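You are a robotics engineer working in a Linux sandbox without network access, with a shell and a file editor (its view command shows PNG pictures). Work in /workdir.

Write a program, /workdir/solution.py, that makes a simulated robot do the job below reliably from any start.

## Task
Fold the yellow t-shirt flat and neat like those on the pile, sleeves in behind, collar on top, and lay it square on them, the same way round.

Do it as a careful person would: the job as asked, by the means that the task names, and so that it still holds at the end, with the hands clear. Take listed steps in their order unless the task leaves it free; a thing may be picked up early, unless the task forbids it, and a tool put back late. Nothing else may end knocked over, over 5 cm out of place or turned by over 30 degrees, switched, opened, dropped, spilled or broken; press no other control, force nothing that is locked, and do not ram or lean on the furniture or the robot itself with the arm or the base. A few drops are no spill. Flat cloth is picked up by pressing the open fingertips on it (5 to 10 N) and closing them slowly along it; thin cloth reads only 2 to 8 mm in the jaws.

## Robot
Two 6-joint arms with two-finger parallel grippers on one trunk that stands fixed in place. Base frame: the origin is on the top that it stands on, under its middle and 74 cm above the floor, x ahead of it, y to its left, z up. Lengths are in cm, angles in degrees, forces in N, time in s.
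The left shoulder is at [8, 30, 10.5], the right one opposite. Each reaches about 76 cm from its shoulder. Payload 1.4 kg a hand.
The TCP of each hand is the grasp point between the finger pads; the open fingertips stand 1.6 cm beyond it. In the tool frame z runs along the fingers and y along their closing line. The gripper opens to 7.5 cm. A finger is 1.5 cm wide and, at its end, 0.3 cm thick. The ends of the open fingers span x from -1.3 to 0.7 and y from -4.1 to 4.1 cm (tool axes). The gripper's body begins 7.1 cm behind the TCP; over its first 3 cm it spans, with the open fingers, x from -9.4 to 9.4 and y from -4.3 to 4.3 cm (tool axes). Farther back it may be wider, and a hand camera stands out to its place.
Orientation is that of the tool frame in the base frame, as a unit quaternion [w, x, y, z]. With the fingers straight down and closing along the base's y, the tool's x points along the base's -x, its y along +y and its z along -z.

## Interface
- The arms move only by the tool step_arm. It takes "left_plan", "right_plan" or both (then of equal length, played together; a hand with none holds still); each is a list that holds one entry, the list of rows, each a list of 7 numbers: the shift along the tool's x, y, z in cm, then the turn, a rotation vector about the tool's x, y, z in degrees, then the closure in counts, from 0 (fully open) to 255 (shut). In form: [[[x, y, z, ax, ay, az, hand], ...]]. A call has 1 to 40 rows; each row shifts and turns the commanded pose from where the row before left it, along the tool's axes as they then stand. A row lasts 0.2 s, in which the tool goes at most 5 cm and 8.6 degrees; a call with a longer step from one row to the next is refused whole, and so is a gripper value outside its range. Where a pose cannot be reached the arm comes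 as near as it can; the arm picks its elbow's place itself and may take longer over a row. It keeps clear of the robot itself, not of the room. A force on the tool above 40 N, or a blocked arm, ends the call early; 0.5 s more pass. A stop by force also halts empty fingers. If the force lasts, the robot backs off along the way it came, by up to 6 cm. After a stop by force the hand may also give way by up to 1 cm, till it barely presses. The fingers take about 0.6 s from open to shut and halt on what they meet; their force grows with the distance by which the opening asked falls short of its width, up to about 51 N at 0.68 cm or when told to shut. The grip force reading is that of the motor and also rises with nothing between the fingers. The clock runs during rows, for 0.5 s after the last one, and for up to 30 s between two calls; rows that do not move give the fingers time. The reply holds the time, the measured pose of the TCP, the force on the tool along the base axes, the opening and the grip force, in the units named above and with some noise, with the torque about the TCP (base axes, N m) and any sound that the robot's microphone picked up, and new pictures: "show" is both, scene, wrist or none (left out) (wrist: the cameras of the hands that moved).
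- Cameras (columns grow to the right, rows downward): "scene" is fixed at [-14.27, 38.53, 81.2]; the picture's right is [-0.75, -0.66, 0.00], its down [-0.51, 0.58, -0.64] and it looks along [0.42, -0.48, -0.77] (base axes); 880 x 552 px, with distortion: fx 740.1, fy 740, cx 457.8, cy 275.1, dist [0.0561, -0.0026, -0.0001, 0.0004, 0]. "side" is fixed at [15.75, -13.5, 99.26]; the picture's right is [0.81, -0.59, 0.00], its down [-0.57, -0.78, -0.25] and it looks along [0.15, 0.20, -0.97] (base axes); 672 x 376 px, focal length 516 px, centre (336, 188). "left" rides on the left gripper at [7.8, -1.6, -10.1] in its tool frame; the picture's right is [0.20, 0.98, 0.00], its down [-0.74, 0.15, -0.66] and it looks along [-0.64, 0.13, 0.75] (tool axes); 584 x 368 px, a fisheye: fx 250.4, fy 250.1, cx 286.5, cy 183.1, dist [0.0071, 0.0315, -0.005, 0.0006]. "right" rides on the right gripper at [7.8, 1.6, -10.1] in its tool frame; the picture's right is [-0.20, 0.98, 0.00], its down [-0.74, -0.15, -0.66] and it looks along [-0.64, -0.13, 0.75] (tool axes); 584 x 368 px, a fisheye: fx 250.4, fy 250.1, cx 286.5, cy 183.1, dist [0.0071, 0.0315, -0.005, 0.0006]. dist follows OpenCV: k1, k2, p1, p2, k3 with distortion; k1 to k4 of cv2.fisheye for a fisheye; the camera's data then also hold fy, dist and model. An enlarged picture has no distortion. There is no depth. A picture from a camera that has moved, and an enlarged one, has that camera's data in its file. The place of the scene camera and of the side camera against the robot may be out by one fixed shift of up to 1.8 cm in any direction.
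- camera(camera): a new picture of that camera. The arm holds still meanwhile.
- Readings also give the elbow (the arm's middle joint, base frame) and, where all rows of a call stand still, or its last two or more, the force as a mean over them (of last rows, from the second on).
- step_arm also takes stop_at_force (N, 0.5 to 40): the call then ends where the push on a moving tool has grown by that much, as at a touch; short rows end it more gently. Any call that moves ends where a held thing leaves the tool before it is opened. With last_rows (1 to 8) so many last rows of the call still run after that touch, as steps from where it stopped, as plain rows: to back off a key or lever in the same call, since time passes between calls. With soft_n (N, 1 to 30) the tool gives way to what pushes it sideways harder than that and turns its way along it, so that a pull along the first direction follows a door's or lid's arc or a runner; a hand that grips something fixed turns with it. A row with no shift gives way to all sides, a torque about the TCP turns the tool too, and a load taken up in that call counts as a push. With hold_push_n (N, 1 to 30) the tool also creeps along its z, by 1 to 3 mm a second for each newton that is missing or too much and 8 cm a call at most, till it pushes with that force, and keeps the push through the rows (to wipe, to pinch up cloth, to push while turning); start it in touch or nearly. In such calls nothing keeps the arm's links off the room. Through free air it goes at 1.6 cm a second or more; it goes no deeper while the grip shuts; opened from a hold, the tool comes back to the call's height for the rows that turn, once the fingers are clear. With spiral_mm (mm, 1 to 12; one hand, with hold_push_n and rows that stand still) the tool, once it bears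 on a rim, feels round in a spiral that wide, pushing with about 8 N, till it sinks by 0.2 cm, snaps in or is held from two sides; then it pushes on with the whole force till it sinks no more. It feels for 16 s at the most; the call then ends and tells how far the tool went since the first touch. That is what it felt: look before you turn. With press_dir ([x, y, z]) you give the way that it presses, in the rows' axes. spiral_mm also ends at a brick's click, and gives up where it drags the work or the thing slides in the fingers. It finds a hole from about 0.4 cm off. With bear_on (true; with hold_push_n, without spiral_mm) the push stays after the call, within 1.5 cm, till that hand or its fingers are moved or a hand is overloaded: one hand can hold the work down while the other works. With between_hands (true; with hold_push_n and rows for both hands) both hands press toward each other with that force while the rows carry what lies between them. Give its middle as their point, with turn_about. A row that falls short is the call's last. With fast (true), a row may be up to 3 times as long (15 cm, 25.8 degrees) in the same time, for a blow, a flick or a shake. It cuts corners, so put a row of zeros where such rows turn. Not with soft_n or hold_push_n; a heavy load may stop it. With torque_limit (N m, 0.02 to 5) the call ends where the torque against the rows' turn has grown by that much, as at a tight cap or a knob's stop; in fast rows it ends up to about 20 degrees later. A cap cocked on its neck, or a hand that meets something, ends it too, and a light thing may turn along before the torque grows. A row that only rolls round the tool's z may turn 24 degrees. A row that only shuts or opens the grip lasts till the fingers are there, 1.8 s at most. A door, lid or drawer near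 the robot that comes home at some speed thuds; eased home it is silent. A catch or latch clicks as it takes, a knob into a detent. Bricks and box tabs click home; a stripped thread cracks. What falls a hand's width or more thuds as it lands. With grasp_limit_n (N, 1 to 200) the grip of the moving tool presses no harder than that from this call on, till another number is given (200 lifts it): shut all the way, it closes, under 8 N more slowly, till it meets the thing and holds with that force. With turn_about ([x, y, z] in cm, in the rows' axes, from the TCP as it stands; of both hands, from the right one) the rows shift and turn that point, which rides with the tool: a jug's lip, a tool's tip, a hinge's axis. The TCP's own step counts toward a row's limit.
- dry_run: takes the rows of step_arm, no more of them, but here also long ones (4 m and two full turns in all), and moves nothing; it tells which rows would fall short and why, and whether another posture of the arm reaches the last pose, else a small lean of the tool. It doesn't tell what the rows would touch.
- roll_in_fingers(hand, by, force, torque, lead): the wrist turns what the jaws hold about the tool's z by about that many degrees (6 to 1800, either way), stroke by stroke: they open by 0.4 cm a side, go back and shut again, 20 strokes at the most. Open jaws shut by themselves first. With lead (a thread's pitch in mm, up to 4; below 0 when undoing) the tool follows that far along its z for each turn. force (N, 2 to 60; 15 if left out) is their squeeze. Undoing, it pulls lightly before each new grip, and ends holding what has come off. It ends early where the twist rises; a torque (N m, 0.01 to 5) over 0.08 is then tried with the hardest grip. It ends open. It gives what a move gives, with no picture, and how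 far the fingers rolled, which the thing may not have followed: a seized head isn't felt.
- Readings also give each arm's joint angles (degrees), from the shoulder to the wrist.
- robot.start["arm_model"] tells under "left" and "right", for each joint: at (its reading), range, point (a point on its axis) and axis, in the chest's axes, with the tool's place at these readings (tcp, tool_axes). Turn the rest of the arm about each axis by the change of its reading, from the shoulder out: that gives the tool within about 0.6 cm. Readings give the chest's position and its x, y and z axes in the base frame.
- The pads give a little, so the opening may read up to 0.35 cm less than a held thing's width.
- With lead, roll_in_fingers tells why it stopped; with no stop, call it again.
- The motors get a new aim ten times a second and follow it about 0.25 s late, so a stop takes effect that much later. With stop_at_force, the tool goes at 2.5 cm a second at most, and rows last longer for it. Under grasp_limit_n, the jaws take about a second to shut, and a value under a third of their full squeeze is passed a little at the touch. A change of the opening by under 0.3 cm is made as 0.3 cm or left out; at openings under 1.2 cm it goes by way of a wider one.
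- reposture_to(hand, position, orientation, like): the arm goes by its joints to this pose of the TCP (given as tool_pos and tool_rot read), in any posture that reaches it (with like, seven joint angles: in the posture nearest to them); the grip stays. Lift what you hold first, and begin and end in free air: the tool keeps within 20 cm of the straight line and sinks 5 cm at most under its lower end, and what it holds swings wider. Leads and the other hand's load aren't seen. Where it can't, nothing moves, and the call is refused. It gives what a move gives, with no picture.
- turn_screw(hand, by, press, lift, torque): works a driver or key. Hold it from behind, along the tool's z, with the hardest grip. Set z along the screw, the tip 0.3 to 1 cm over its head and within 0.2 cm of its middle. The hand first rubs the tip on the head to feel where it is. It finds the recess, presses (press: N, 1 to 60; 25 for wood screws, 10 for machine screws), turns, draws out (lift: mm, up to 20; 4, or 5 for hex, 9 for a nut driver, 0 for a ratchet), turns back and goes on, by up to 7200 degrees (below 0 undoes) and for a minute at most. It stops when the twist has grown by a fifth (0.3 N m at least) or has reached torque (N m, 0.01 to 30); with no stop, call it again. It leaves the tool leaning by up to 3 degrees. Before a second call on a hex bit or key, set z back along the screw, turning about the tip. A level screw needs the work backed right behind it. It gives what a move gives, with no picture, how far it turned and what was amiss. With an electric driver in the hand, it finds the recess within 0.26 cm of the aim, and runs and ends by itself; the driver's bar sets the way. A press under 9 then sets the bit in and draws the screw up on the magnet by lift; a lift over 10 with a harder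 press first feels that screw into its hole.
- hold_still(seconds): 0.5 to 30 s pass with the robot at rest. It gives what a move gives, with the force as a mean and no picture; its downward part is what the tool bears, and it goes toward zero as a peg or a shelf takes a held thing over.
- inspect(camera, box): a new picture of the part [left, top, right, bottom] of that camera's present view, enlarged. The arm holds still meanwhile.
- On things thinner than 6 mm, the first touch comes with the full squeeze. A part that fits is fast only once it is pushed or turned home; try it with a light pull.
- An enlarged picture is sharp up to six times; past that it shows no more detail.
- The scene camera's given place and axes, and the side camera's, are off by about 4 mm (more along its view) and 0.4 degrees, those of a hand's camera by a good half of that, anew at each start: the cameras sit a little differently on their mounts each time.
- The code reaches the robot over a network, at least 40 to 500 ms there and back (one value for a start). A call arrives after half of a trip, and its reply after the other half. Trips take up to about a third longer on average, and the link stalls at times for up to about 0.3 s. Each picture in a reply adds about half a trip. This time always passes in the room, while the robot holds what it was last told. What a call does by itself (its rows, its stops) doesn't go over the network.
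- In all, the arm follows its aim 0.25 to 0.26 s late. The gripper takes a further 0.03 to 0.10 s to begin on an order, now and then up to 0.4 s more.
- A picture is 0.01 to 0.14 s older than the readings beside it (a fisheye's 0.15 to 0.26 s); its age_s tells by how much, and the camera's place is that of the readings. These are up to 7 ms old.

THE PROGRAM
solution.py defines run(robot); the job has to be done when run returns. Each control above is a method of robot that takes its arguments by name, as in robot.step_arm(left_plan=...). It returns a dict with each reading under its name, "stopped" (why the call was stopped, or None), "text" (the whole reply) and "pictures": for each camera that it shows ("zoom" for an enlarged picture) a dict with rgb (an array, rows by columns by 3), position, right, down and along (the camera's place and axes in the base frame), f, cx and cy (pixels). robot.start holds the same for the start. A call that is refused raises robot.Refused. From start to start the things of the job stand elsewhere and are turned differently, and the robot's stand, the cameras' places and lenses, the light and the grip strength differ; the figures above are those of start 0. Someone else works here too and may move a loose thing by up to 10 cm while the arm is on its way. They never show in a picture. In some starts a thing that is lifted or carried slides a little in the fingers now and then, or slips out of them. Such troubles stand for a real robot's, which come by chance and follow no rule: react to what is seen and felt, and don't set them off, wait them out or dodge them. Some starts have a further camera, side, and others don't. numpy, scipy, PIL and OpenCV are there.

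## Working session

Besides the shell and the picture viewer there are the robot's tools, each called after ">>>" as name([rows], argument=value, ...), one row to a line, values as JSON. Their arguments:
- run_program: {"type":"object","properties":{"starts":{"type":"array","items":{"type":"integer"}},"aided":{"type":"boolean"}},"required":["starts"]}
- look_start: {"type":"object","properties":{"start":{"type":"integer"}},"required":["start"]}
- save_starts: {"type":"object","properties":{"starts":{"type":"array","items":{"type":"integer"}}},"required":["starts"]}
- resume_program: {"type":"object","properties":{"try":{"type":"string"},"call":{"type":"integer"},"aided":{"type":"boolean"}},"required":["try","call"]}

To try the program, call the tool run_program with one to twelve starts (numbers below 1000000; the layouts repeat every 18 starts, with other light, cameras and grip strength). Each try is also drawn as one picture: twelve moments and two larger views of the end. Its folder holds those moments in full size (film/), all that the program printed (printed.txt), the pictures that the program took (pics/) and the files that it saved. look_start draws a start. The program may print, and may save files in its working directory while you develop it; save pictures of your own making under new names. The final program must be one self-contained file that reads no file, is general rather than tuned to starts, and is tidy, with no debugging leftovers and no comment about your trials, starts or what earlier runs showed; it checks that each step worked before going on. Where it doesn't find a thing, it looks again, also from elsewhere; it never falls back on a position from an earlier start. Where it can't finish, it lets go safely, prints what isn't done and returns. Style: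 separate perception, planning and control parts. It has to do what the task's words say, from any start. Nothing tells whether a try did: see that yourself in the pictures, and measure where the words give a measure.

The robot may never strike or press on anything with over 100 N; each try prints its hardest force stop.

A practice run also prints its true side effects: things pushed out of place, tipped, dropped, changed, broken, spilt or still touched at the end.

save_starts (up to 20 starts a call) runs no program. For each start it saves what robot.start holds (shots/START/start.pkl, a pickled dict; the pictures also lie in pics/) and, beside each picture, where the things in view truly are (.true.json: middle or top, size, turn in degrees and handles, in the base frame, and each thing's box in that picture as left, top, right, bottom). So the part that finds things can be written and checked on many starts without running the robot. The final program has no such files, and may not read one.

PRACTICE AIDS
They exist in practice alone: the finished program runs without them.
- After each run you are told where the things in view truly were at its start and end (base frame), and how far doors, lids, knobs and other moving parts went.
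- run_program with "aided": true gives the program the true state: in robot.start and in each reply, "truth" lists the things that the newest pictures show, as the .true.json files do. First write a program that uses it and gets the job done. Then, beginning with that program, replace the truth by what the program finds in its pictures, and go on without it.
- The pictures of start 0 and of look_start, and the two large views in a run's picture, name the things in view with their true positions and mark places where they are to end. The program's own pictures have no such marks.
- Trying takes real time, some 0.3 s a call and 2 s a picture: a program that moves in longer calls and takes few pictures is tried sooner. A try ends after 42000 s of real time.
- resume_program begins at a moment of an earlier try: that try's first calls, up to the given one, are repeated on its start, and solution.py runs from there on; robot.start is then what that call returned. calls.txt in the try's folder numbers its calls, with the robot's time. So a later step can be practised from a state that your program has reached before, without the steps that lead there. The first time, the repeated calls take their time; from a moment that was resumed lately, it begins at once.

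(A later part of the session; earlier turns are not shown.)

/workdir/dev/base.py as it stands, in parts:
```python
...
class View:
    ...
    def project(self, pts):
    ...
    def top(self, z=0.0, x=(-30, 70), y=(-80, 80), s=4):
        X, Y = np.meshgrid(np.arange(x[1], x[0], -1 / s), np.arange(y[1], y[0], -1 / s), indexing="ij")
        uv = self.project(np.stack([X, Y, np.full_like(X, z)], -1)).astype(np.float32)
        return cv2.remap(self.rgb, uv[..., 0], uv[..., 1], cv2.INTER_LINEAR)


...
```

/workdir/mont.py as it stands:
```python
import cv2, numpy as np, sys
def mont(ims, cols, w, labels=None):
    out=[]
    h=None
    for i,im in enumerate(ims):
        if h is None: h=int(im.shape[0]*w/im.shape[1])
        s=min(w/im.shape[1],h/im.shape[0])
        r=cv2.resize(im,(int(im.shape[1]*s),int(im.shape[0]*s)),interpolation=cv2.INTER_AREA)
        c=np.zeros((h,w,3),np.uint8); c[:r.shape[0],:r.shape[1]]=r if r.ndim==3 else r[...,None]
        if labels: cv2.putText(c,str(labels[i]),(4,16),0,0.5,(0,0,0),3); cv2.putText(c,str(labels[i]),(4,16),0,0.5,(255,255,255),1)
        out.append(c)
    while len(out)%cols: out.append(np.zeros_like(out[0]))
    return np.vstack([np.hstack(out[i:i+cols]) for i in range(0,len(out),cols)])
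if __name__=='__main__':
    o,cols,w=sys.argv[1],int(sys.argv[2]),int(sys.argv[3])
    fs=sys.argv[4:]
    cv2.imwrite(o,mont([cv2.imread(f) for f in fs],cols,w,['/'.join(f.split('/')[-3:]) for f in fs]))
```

```bash
cd /workdir; ls runs/005_start15/pics/*.png | tr '\n' ' '; python3 mont.py tmp/a.jpg 4 480 runs/005_start*/pics/003_right.png runs/005_start{15,5,5003,3}/pics/005_side.png
```

```text
runs/005_start15/pics/000_left.png runs/005_start15/pics/000_right.png runs/005_start15/pics/000_scene.png runs/005_start15/pics/000_side.png runs/005_start15/pics/004_left.png runs/005_start15/pics/004_right.png runs/005_start15/pics/004_scene.png runs/005_start15/pics/006_side.png runs/005_start15/pics/009_left.png runs/005_start15/pics/009_right.png runs/005_start15/pics/009_scene.png runs/005_start15/pics/011_side.png runs/005_start15/pics/014_left.png runs/005_start15/pics/014_right.png runs/005_start15/pics/014_scene.png runs/005_start15/pics/016_side.png runs/005_start15/pics/019_left.png runs/005_start15/pics/019_right.png runs/005_start15/pics/019_scene.png runs/005_start15/pics/020_left.png runs/005_start15/pics/020_right.png runs/005_start15/pics/020_scene.png runs/005_start15/pics/021_side.png [ WARN:0@0.015] global loadsave.cpp:275 findDecoder imread_('runs/005_start15/pics/005_side.png'): can't open/read file: check file path/integrity
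[ WARN:0@0.015] global loadsave.cpp:275 findDecoder imread_('runs/005_start5/pics/005_side.png'): can't open/read file: check file path/integrity
[ WARN:0@0.015] global loadsave.cpp:275 findDecoder imread_('runs/005_start5003/pics/005_side.png'): can't open/read file: check file path/integrity
[ WARN:0@0.015] global loadsave.cpp:275 findDecoder imread_('runs/005_start3/pics/005_side.png'): can't open/read file: check file path/integrity
Traceback (most recent call last):
  File "/workdir/mont.py", line 17, in <module>
    cv2.imwrite(o,mont([cv2.imread(f) for f in fs],cols,w,['/'.join(f.split('/')[-3:]) for f in fs]))
                  ~~~~^^^^^^^^^^^^^^^^^^^^^^^^^^^^^^^^^^^^^^^^^^^^^^^^^^^^^^^^^^^^^^^^^^^^^^^^^^^^^^
  File "/workdir/mont.py", line 7, in mont
    s=min(w/im.shape[1],h/im.shape[0])
            ^^^^^^^^
AttributeError: 'NoneType' object has no attribute 'shape'
```

View /workdir/tmp/a.jpg

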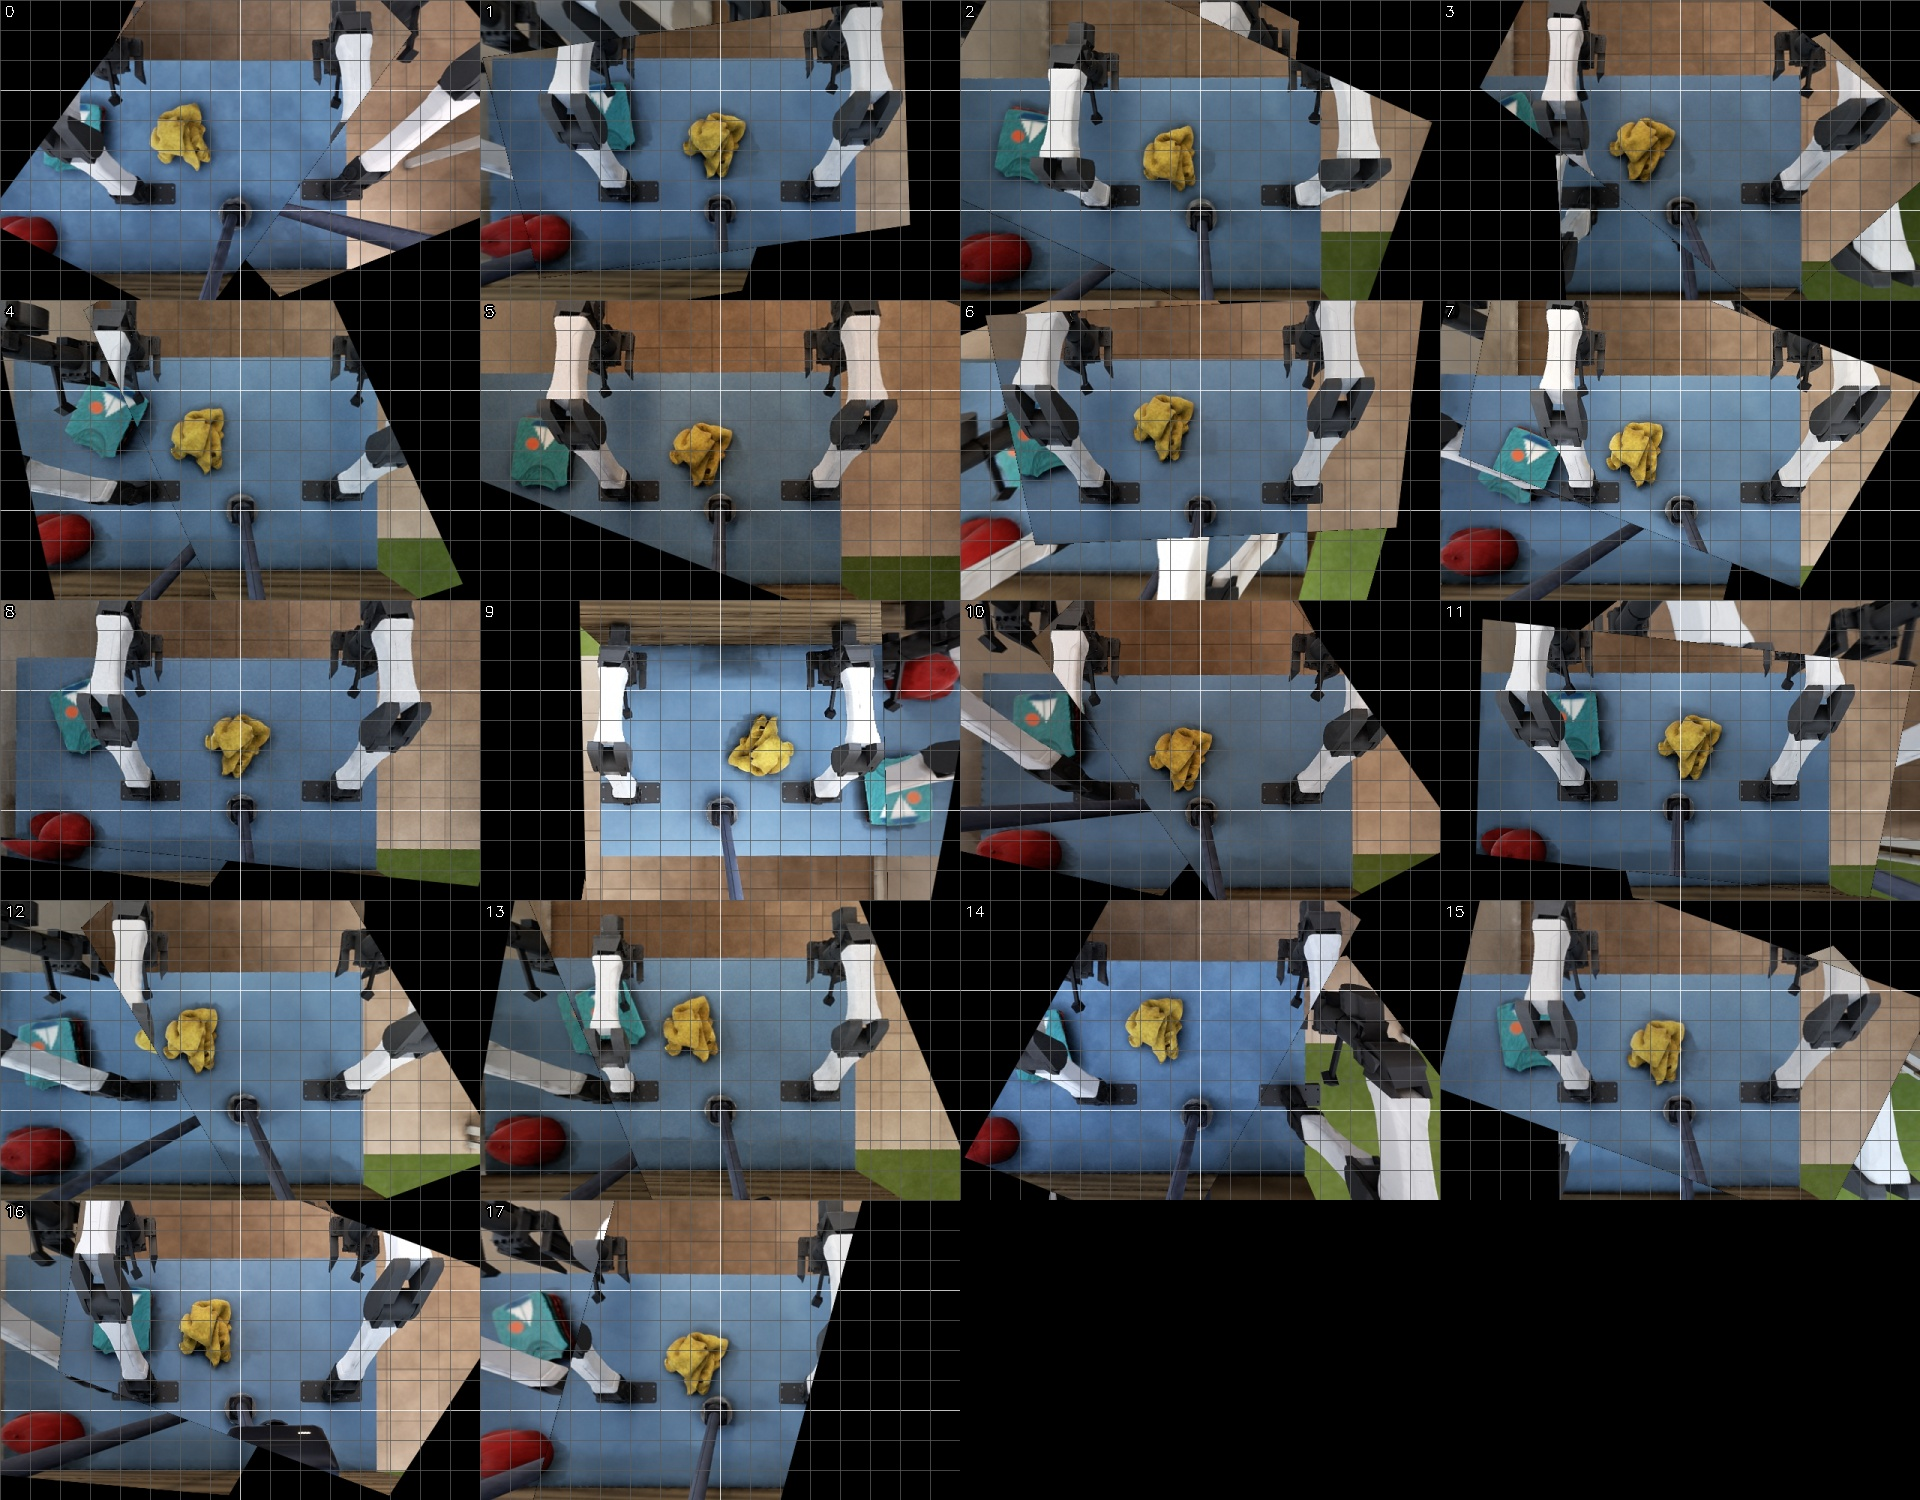

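```bash
cd /workdir; python3 mont.py tmp/a.jpg 4 480 runs/005_start{3,5,6,8,14,1000,5003,77777}/pics/004_right.png runs/005_start{15,5,5003}/pics/014_right.png runs/005_start5/pics/009_left.png runs/005_start{15,5,5003}/pics/016_side.png runs/005_start5/pics/011_side.png; for s in 5 5003 14 6 8; do echo $s; grep -E -A4 "^t=" runs/005_start$s/log.txt | grep -E "^t=|truth|w [012]\." | cut -c1-150 | head -12 | sed -e 's/err.*w/w/'; done
```

```text
5
t=1.1 rows 2 sim 1.1 real 1 
t=10.9 rows 16 sim 9.8 real 214 
    left aim [17.6 14.5  0. ] w 0.87 F [1.4, -0.3, 17.5]
      truth [[20.1, 7.0, 1.8], [18.9, 7.4, 0.1], [16.2, 2.0, 0.1], [20.2, 15.3, 0.5]] neck [11.9, 8.3, 0.5] open 0.18 top 7.8
t=14.6 rows 13 sim 3.7 real 78 
    left aim [30. -3. 68.] w 0.46 F [-0.2, -1.1, 0.8]
      truth [[28.3, -8.1, 64.2], [29.5, -6.2, 50.7], [31.7, -11.1, 40.7], [31.4, -6.0, 65.7]] neck [28.6, -4.0, 50.3] open 0.12 top 71.8
t=18.2 rows 13 sim 3.6 real 71 
    left aim [30. 22. 20.] w 0.46 F [-1.0, -1.3, -0.7]
      truth [[35.0, 18.6, 11.5], [32.1, 15.4, 0.1], [41.1, 10.5, 0.1], [29.9, 21.7, 18.4]] neck [29.7, 16.5, 1.1] open 0.15 top 25.3
      truth [[34.9, 18.6, 11.5], [32.1, 15.4, 0.1], [41.1, 10.5, 0.1], [29.9, 21.7, 18.4]] neck [29.2, 15.9, 1.1] open 0.15 top 25.3
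t=22.7 rows 17 sim 4.5 real 37 
5003
t=1.2 rows 2 sim 1.2 real 1 
t=11.0 rows 14 sim 9.8 real 215 
    left aim [18.8 -0.6  0. ] w 0.79 F [0.6, -1.8, 10.7]
      truth [[17.7, 8.3, 2.2], [16.8, 8.6, 0.1], [15.2, 3.2, 0.1], [15.9, 17.4, 0.1]] neck [9.8, 8.7, 0.5] open 0.17 top 10.1
t=14.4 rows 12 sim 3.4 real 63 
    left aim [30. -3. 68.] w 0.43 F [-0.5, -0.7, 1.3]
      truth [[36.0, -8.3, 36.0], [35.0, -8.9, 52.7], [28.4, -10.2, 54.4], [33.1, -6.3, 29.0]] neck [26.3, 0.6, 43.8] open 0.12 top 68.9
t=18.4 rows 13 sim 4.0 real 65 
    left aim [30. 22. 20.] w 0.43 F [0.0, 0.1, 1.0]
      truth [[29.7, 9.6, 1.7], [26.6, 20.6, 4.6], [28.5, 19.3, 7.1], [30.6, 8.4, 0.2]] neck [23.2, 29.4, 1.4] open 0.15 top 20.9
      truth [[29.7, 9.6, 1.7], [26.7, 20.5, 4.6], [28.8, 19.3, 7.1], [30.6, 8.4, 0.2]] neck [23.0, 28.1, 1.0] open 0.15 top 20.9
t=21.4 rows 16 sim 3.0 real 41  right hand out of reach, approached as far as the arm can: row 7 (row 7: the arm would meet the other arm; short by 6.
14
t=1.0 rows 2 sim 1.0 real 1 
t=5.4 rows 12 sim 4.4 real 91 
    left aim [34.2 16.2  0. ] w 0.79 F [-1.4, 2.7, 15.7]
      truth [[28.2, 13.8, 2.0], [27.3, 13.8, 0.1], [26.5, 8.4, 0.1], [23.7, 22.7, 0.1]] neck [20.6, 13.1, 0.5] open 0.18 top 9.3
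t=8.7 rows 13 sim 3.3 real 92 
    left aim [30. -3. 68.] w 0.7 F [0.4, 0.7, 0.1]
      truth [[35.0, -10.3, 66.7], [34.8, -10.3, 57.1], [34.0, -7.9, 46.1], [28.7, 3.8, 41.2]] neck [31.1, 1.5, 46.5] open 0.11 top 73.4
t=12.2 rows 13 sim 3.5 real 72 
    left aim [30. 22. 20.] w 0.67 F [-0.2, 0.4, -0.2]
      truth [[30.5, 26.0, 10.3], [25.3, 27.8, 7.2], [28.8, 22.1, 0.1], [20.2, 27.5, 4.1]] neck [20.2, 25.1, 3.5] open 0.11 top 26.4
      truth [[30.4, 25.9, 10.3], [25.2, 27.8, 7.3], [28.8, 22.1, 0.1], [20.1, 27.4, 4.0]] neck [20.2, 25.0, 3.5] open 0.11 top 26.4
t=14.3 rows 17 sim 2.1 real 28 stopped in row 8 (left hand): the arm was blocked (arm near the other arm); the commanded pose is now the measured one 
6
t=1.0 rows 2 sim 1.0 real 1 
t=5.8 rows 14 sim 4.8 real 150 
    left aim [26.  19.6  0. ] w 0.84 F [-1.1, 0.3, 14.3]
      truth [[28.4, 12.3, 1.5], [27.8, 12.7, 0.1], [25.6, 7.5, 0.1], [27.3, 22.2, 0.6]] neck [21.7, 14.1, 0.5] open 0.19 top 8.1
t=9.0 rows 13 sim 3.2 real 113 
    left aim [30. -3. 68.] w 0.81 F [0.2, 0.7, -0.1]
      truth [[25.1, -5.6, 72.1], [28.9, -6.1, 57.6], [29.4, -9.9, 50.2], [31.7, -6.1, 65.8]] neck [27.5, -4.8, 58.3] open 0.12 top 74.3
t=11.3 rows 13 sim 2.3 real 59  left hand out of reach, approached as far as the arm can: row 7 (row 7: joint 3 at its end (1 is at the shoulder); sho
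    left aim [30. 22. 20.] w 0.81 F [-0.6, -0.9, 0.9]
      truth [[27.7, -3.0, 54.9], [26.4, 0.2, 39.4], [25.4, -4.8, 31.7], [30.2, 1.4, 47.4]] neck [23.9, 2.5, 42.9] open 0.11 top 60.8
      truth [[27.7, -3.0, 54.9], [26.6, 0.4, 39.4], [25.9, -5.1, 31.7], [30.2, 1.4, 47.4]] neck [24.0, 2.5, 42.8] open 0.11 top 60.8
t=14.5 rows 16 sim 3.2 real 49  left hand out of reach, approached as far as the arm can: row 12 (row 12: joint 3 at its end (1 is at the shoulder); s
8
t=1.1 rows 2 sim 1.1 real 1 
t=6.7 rows 16 sim 5.6 real 126 
    left aim [26.   6.5  0. ] w 0.95 F [-2.2, -1.0, 11.6]
      truth [[22.5, 2.3, 1.8], [22.1, 2.9, 0.1], [18.5, -1.9, 0.1], [26.5, 10.6, 0.1]] neck [15.8, 5.2, 0.4] open 0.17 top 7.7
t=10.2 rows 13 sim 3.5 real 189 
    left aim [30. -3. 68.] w 0.84 F [-1.3, -0.2, 0.3]
      truth [[28.8, -3.0, 71.4], [31.6, -7.4, 63.7], [31.6, -11.6, 53.1], [34.0, -7.1, 65.7]] neck [25.0, -6.6, 59.7] open 0.14 top 73.7
t=14.1 rows 13 sim 3.9 real 119 
    left aim [30. 22. 20.] w 0.84 F [1.1, 0.3, -0.3]
      truth [[37.3, 18.7, 19.6], [37.1, 20.9, 7.2], [40.4, 20.6, 0.1], [30.6, 22.3, 15.6]] neck [34.7, 14.9, 7.9] open 0.1 top 27.1
      truth [[37.2, 18.7, 19.6], [36.4, 20.2, 7.3], [40.4, 20.7, 0.1], [30.6, 22.3, 15.6]] neck [34.5, 13.2, 8.3] open 0.11 top 27.1
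t=16.9 rows 17 sim 2.8 real 36 stopped in row 9 (left hand): the arm was blocked (arm near the other arm); the commanded pose is now the measured one [ WARN:0@0.066] global loadsave.cpp:275 findDecoder imread_('runs/005_start5003/pics/014_right.png'): can't open/read file: check file path/integrity
[ WARN:0@0.086] global loadsave.cpp:275 findDecoder imread_('runs/005_start5003/pics/016_side.png'): can't open/read file: check file path/integrity
[ WARN:0@0.086] global loadsave.cpp:275 findDecoder imread_('runs/005_start5/pics/011_side.png'): can't open/read file: check file path/integrity
Traceback (most recent call last):
  File "/workdir/mont.py", line 17, in <module>
    cv2.imwrite(o,mont([cv2.imread(f) for f in fs],cols,w,['/'.join(f.split('/')[-3:]) for f in fs]))
                  ~~~~^^^^^^^^^^^^^^^^^^^^^^^^^^^^^^^^^^^^^^^^^^^^^^^^^^^^^^^^^^^^^^^^^^^^^^^^^^^^^^
  File "/workdir/mont.py", line 7, in mont
    s=min(w/im.shape[1],h/im.shape[0])
            ^^^^^^^^
AttributeError: 'NoneType' object has no attribute 'shape'
```

View /workdir/tmp/a.jpg

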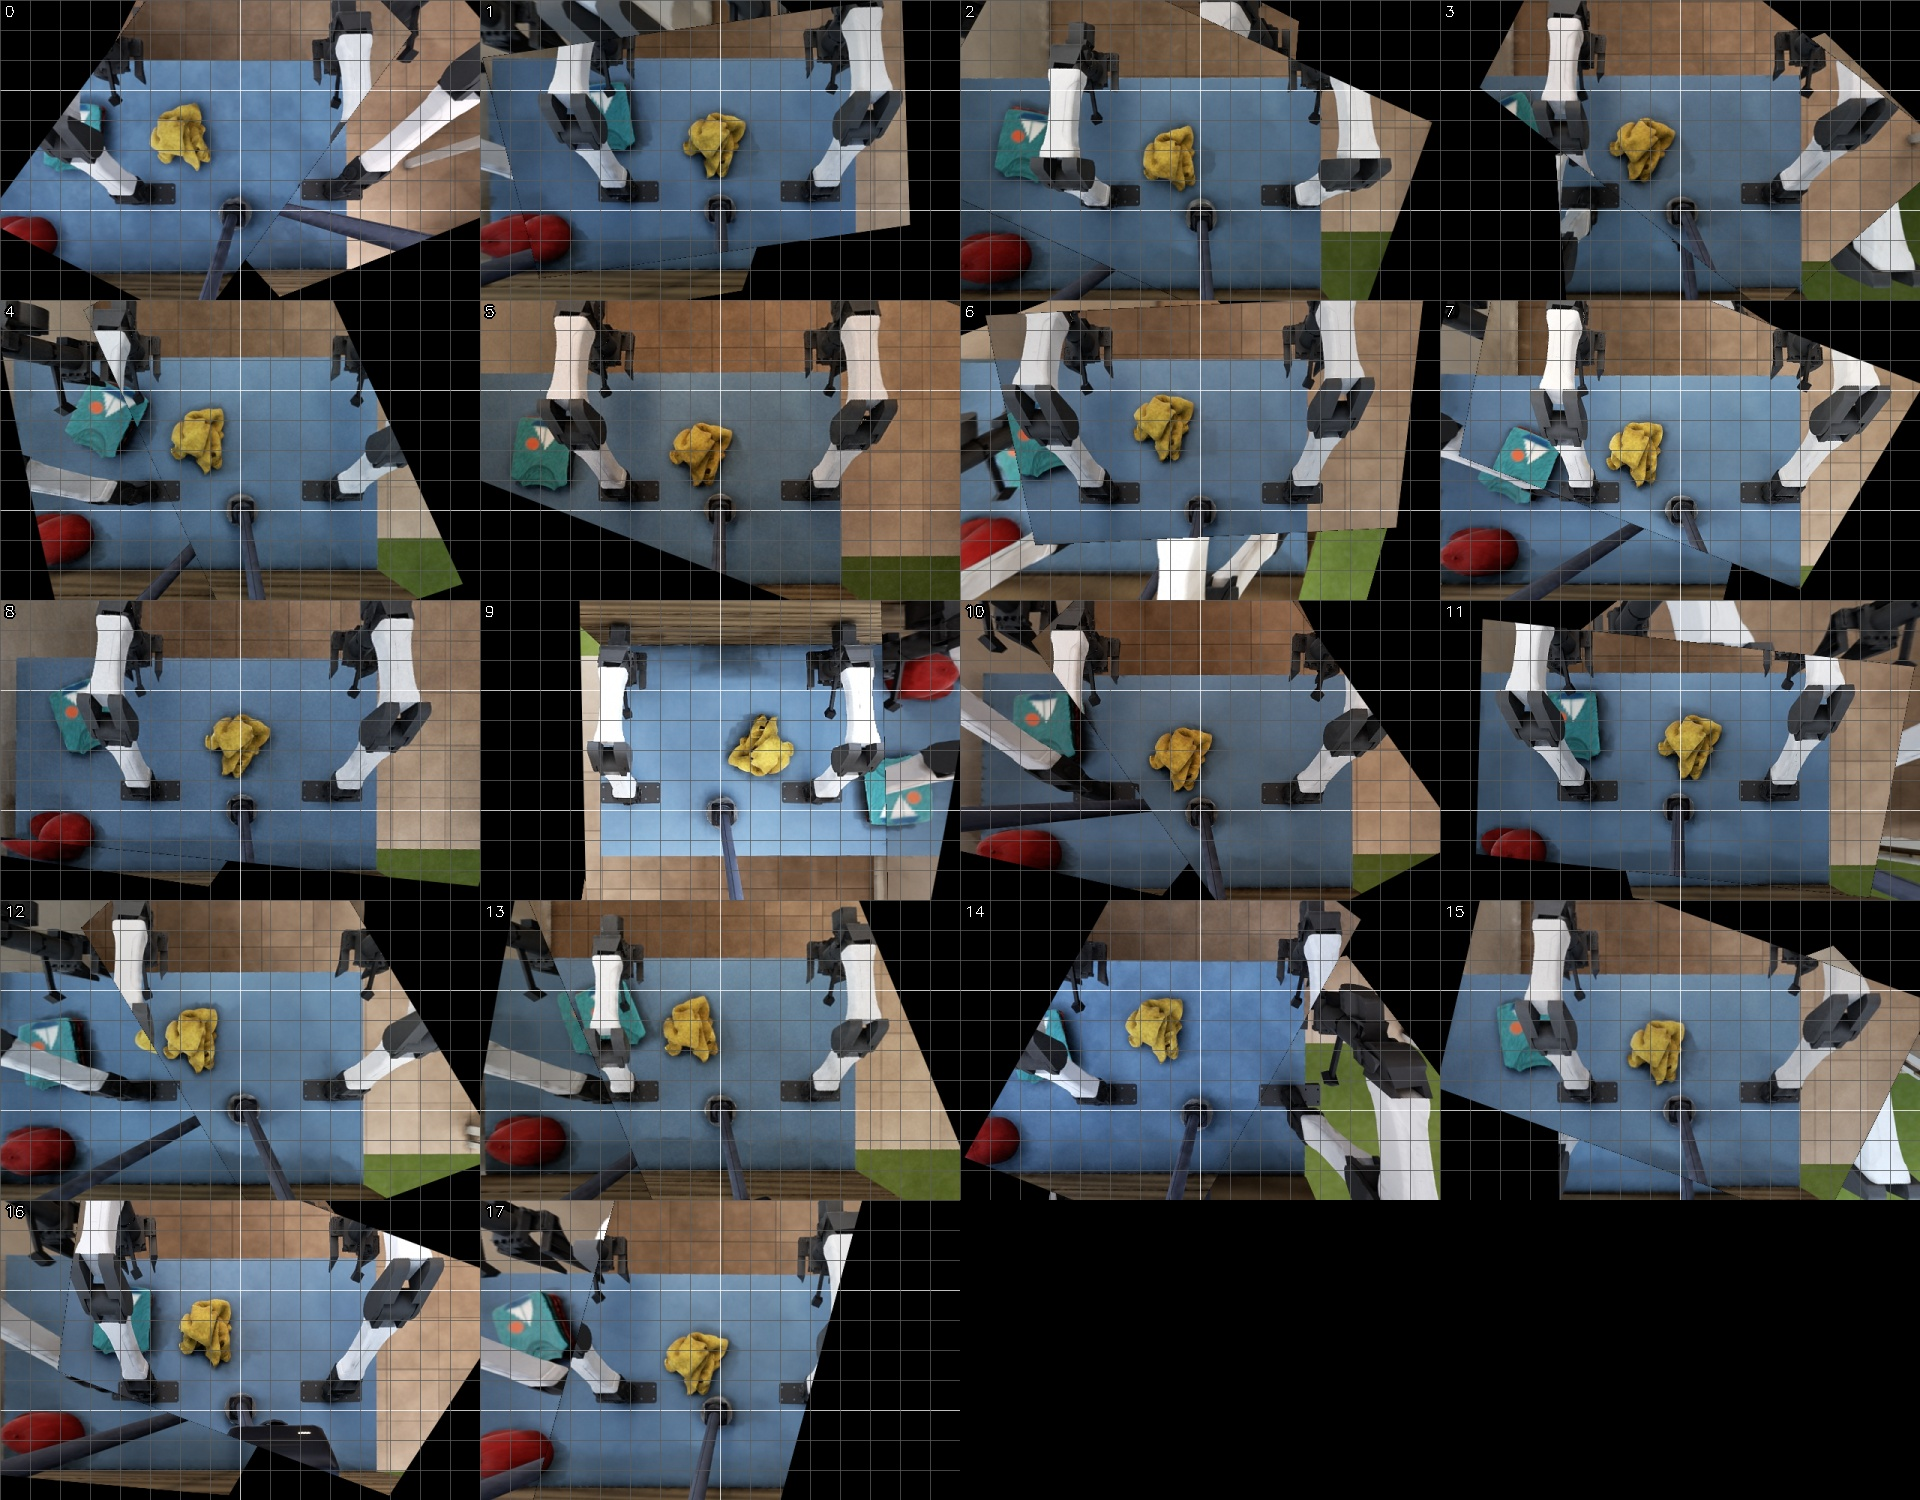

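```bash
cd /workdir; rm tmp/a.jpg; sed -i 's/fs=sys.argv\[4:\]/import os; fs=[f for f in sys.argv[4:] if os.path.exists(f)]/' mont.py; python3 mont.py tmp/a.jpg 4 440 runs/005_start{3,5,6,8,14,1000,5003,77777}/pics/004_right.png runs/005_start{15,5}/pics/014_right.png runs/005_start{15,5}/pics/016_side.png
```

```text
(no output)
```

View /workdir/tmp/a.jpg

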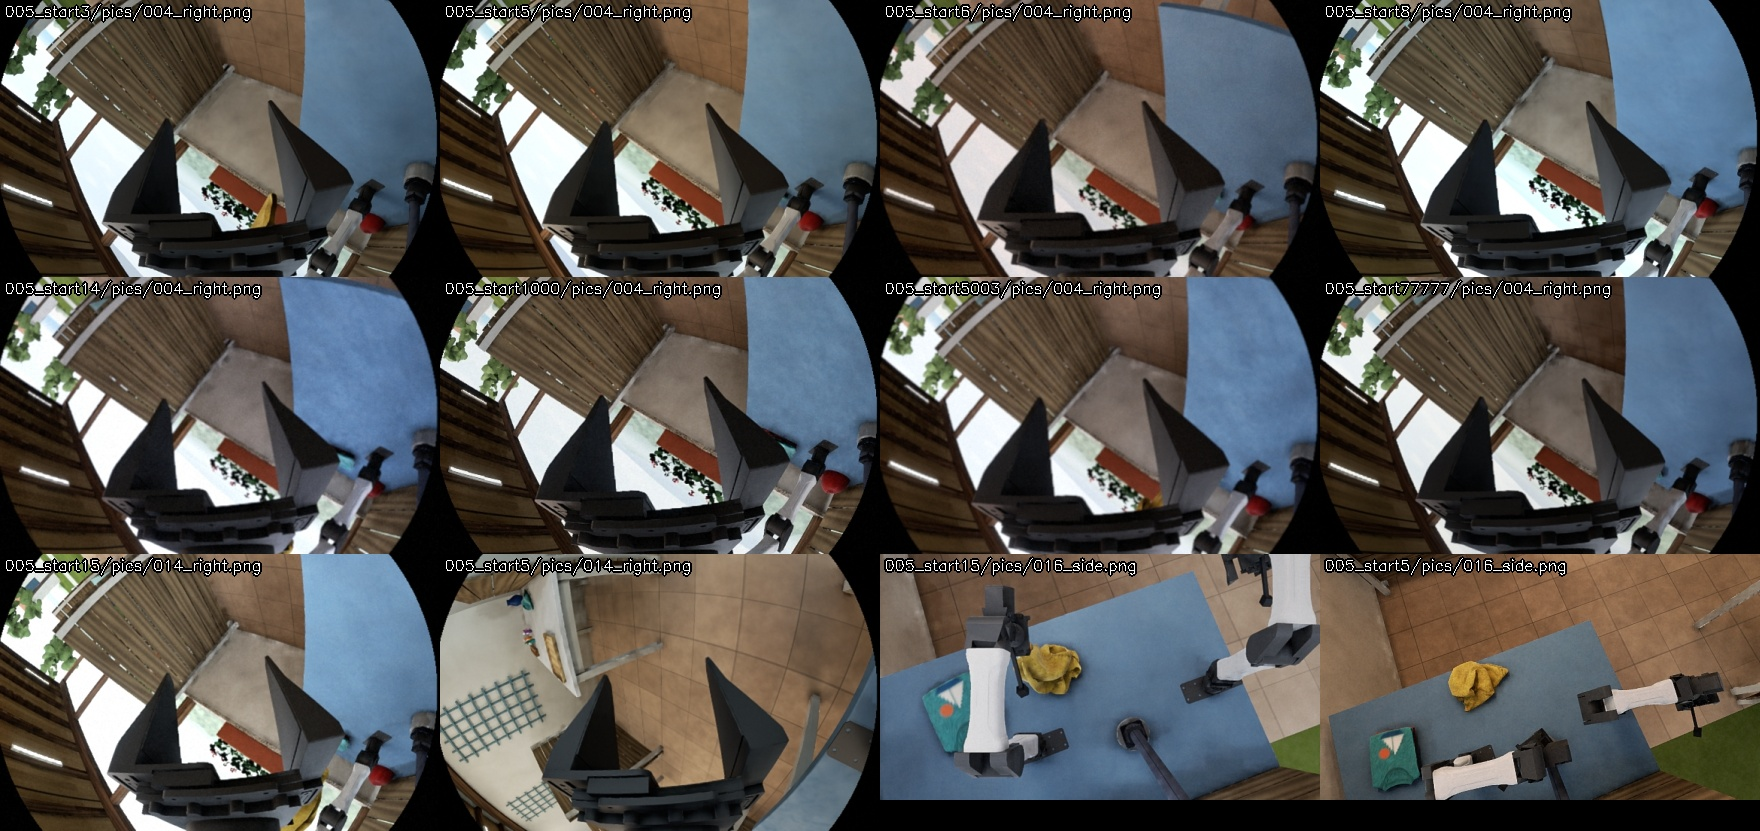

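```bash
cd /workdir; cat > dev/percept0.py <<'E'


def chroma(rgb):
    c = rgb.astype(np.float32) + 6
    return c / c.sum(-1, keepdims=True)


def sample(image, px):
    px = np.asarray(px, np.float32)
    flat = px.reshape(-1, px.shape[-2], 2)
    out = cv2.remap(image, flat[..., 0], flat[..., 1], cv2.INTER_LINEAR)
    return out.reshape(px.shape[:-1] + image.shape[2:])


def plate_outline():
    pts, normals = [], []
    for s in (1, -1):
        for x in np.arange(3.0, 9.1, 0.4):
            pts += [(x, s * 20.0), (x, s * 40.0)]
            normals += [(0, -s), (0, s)]
        for y in np.r_[20.6:27:0.6, 33.4:39.5:0.6]:
            pts += [(2.4, s * y), (9.6, s * y)]
            normals += [(-1, 0), (1, 0)]
    return np.c_[pts, np.full(len(pts), 0.2)], np.c_[normals, np.zeros(len(pts))]


def calibrate(view):
    pts, normals = plate_outline()
    rgb = view.rgb.astype(np.float32)
    blue = cv2.GaussianBlur(np.clip(rgb[..., 2] - rgb[..., 0], 0, None), (0, 0), 0.7)
    dark = cv2.GaussianBlur((rgb.max(-1) < 110).astype(np.float32), (0, 0), 0.7)
    best = np.zeros(3)
    for span, step, gap in ((3.0, 0.5, 0.5), (0.6, 0.15, 0.25)):
        axis = np.arange(-span, span + 1e-6, step)
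        shifts = best + np.stack(np.meshgrid(axis, axis, axis), -1).reshape(-1, 3)
        inner = view.project(pts - gap * normals - shifts[:, None])
        outer = view.project(pts + gap * normals - shifts[:, None])
        score = (np.clip(sample(blue, outer) - sample(blue, inner), 0, None) * sample(dark, inner)).sum(1)
        score = score / max(score.max(), 1) - 0.004 * (shifts ** 2).sum(1)
        best = shifts[np.argmax(score)]
    return best
E
cat > tmp/t3.py <<'E'
import sys,pickle,json,glob; sys.path[:0]=['/workdir/dev','/workdir']
from base import *
exec(open('dev/percept0.py').read())
from mont import mont
np.set_printoptions(precision=2,suppress=True,linewidth=200)
ims=[];L=[]
for i in [0,1,3,5,6,14,17,1000]:
  for cam in('side','scene'):
    s=pickle.load(open(f'shots/{i}/start.pkl','rb')); v=View(s['pictures'][cam]); t=time.time(); d=calibrate(v); print(i,cam,d,time.time()-t); v.pos+=d
    T=json.load(open(f'shots/{i}/pics/000_side.true.json'))['things'][0]
    a=v.top(0.2,(-8,42),(-42,42),6)[...,::-1].copy()
    for p in list(plate_outline()[0])+T['corners']: cv2.circle(a,(int((42-p[1])*6+.5),int((42-p[0])*6+.5)),0 if p[0]<10 and abs(p[1])>19 else 2,(0,0,255),-1)
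    ims.append(a);L.append(f'{i} {cam}')
cv2.imwrite('tmp/a.png',mont(ims,4,504,L))
E
python3 tmp/t3.py
```

```text
0 side [ 0.5 -1.8  0.6] 0.0932471752166748
0 scene [-0.5  -0.5  -1.15] 0.0922238826751709
1 side [-0.35 -0.3  -1.  ] 0.07107186317443848
1 scene [-0.5  -1.6   0.45] 0.08459305763244629
3 side [ 0.35 -0.3  -1.1 ] 0.07680797576904297
3 scene [ 0.7  -0.15 -1.1 ] 0.08598518371582031
5 side [-0.65 -0.15 -1.05] 0.07762432098388672
5 scene [-1.5   0.55 -0.65] 0.08373808860778809
6 side [ 0.35  0.35 -1.55] 0.07093691825866699
6 scene [ 1.  -0.2  0. ] 0.08107113838195801
14 side [ 0.35 -0.65 -1.3 ] 0.07252764701843262
14 scene [-0.35 -0.65 -1.2 ] 0.08324408531188965
17 side [ 0.   -0.65 -1.7 ] 0.0731208324432373
17 scene [-0.2  -0.4  -0.95] 0.08727240562438965
1000 side [ 0.15  0.   -1.3 ] 0.07255411148071289
1000 scene [ 1.15 -0.15 -0.5 ] 0.08499884605407715
```

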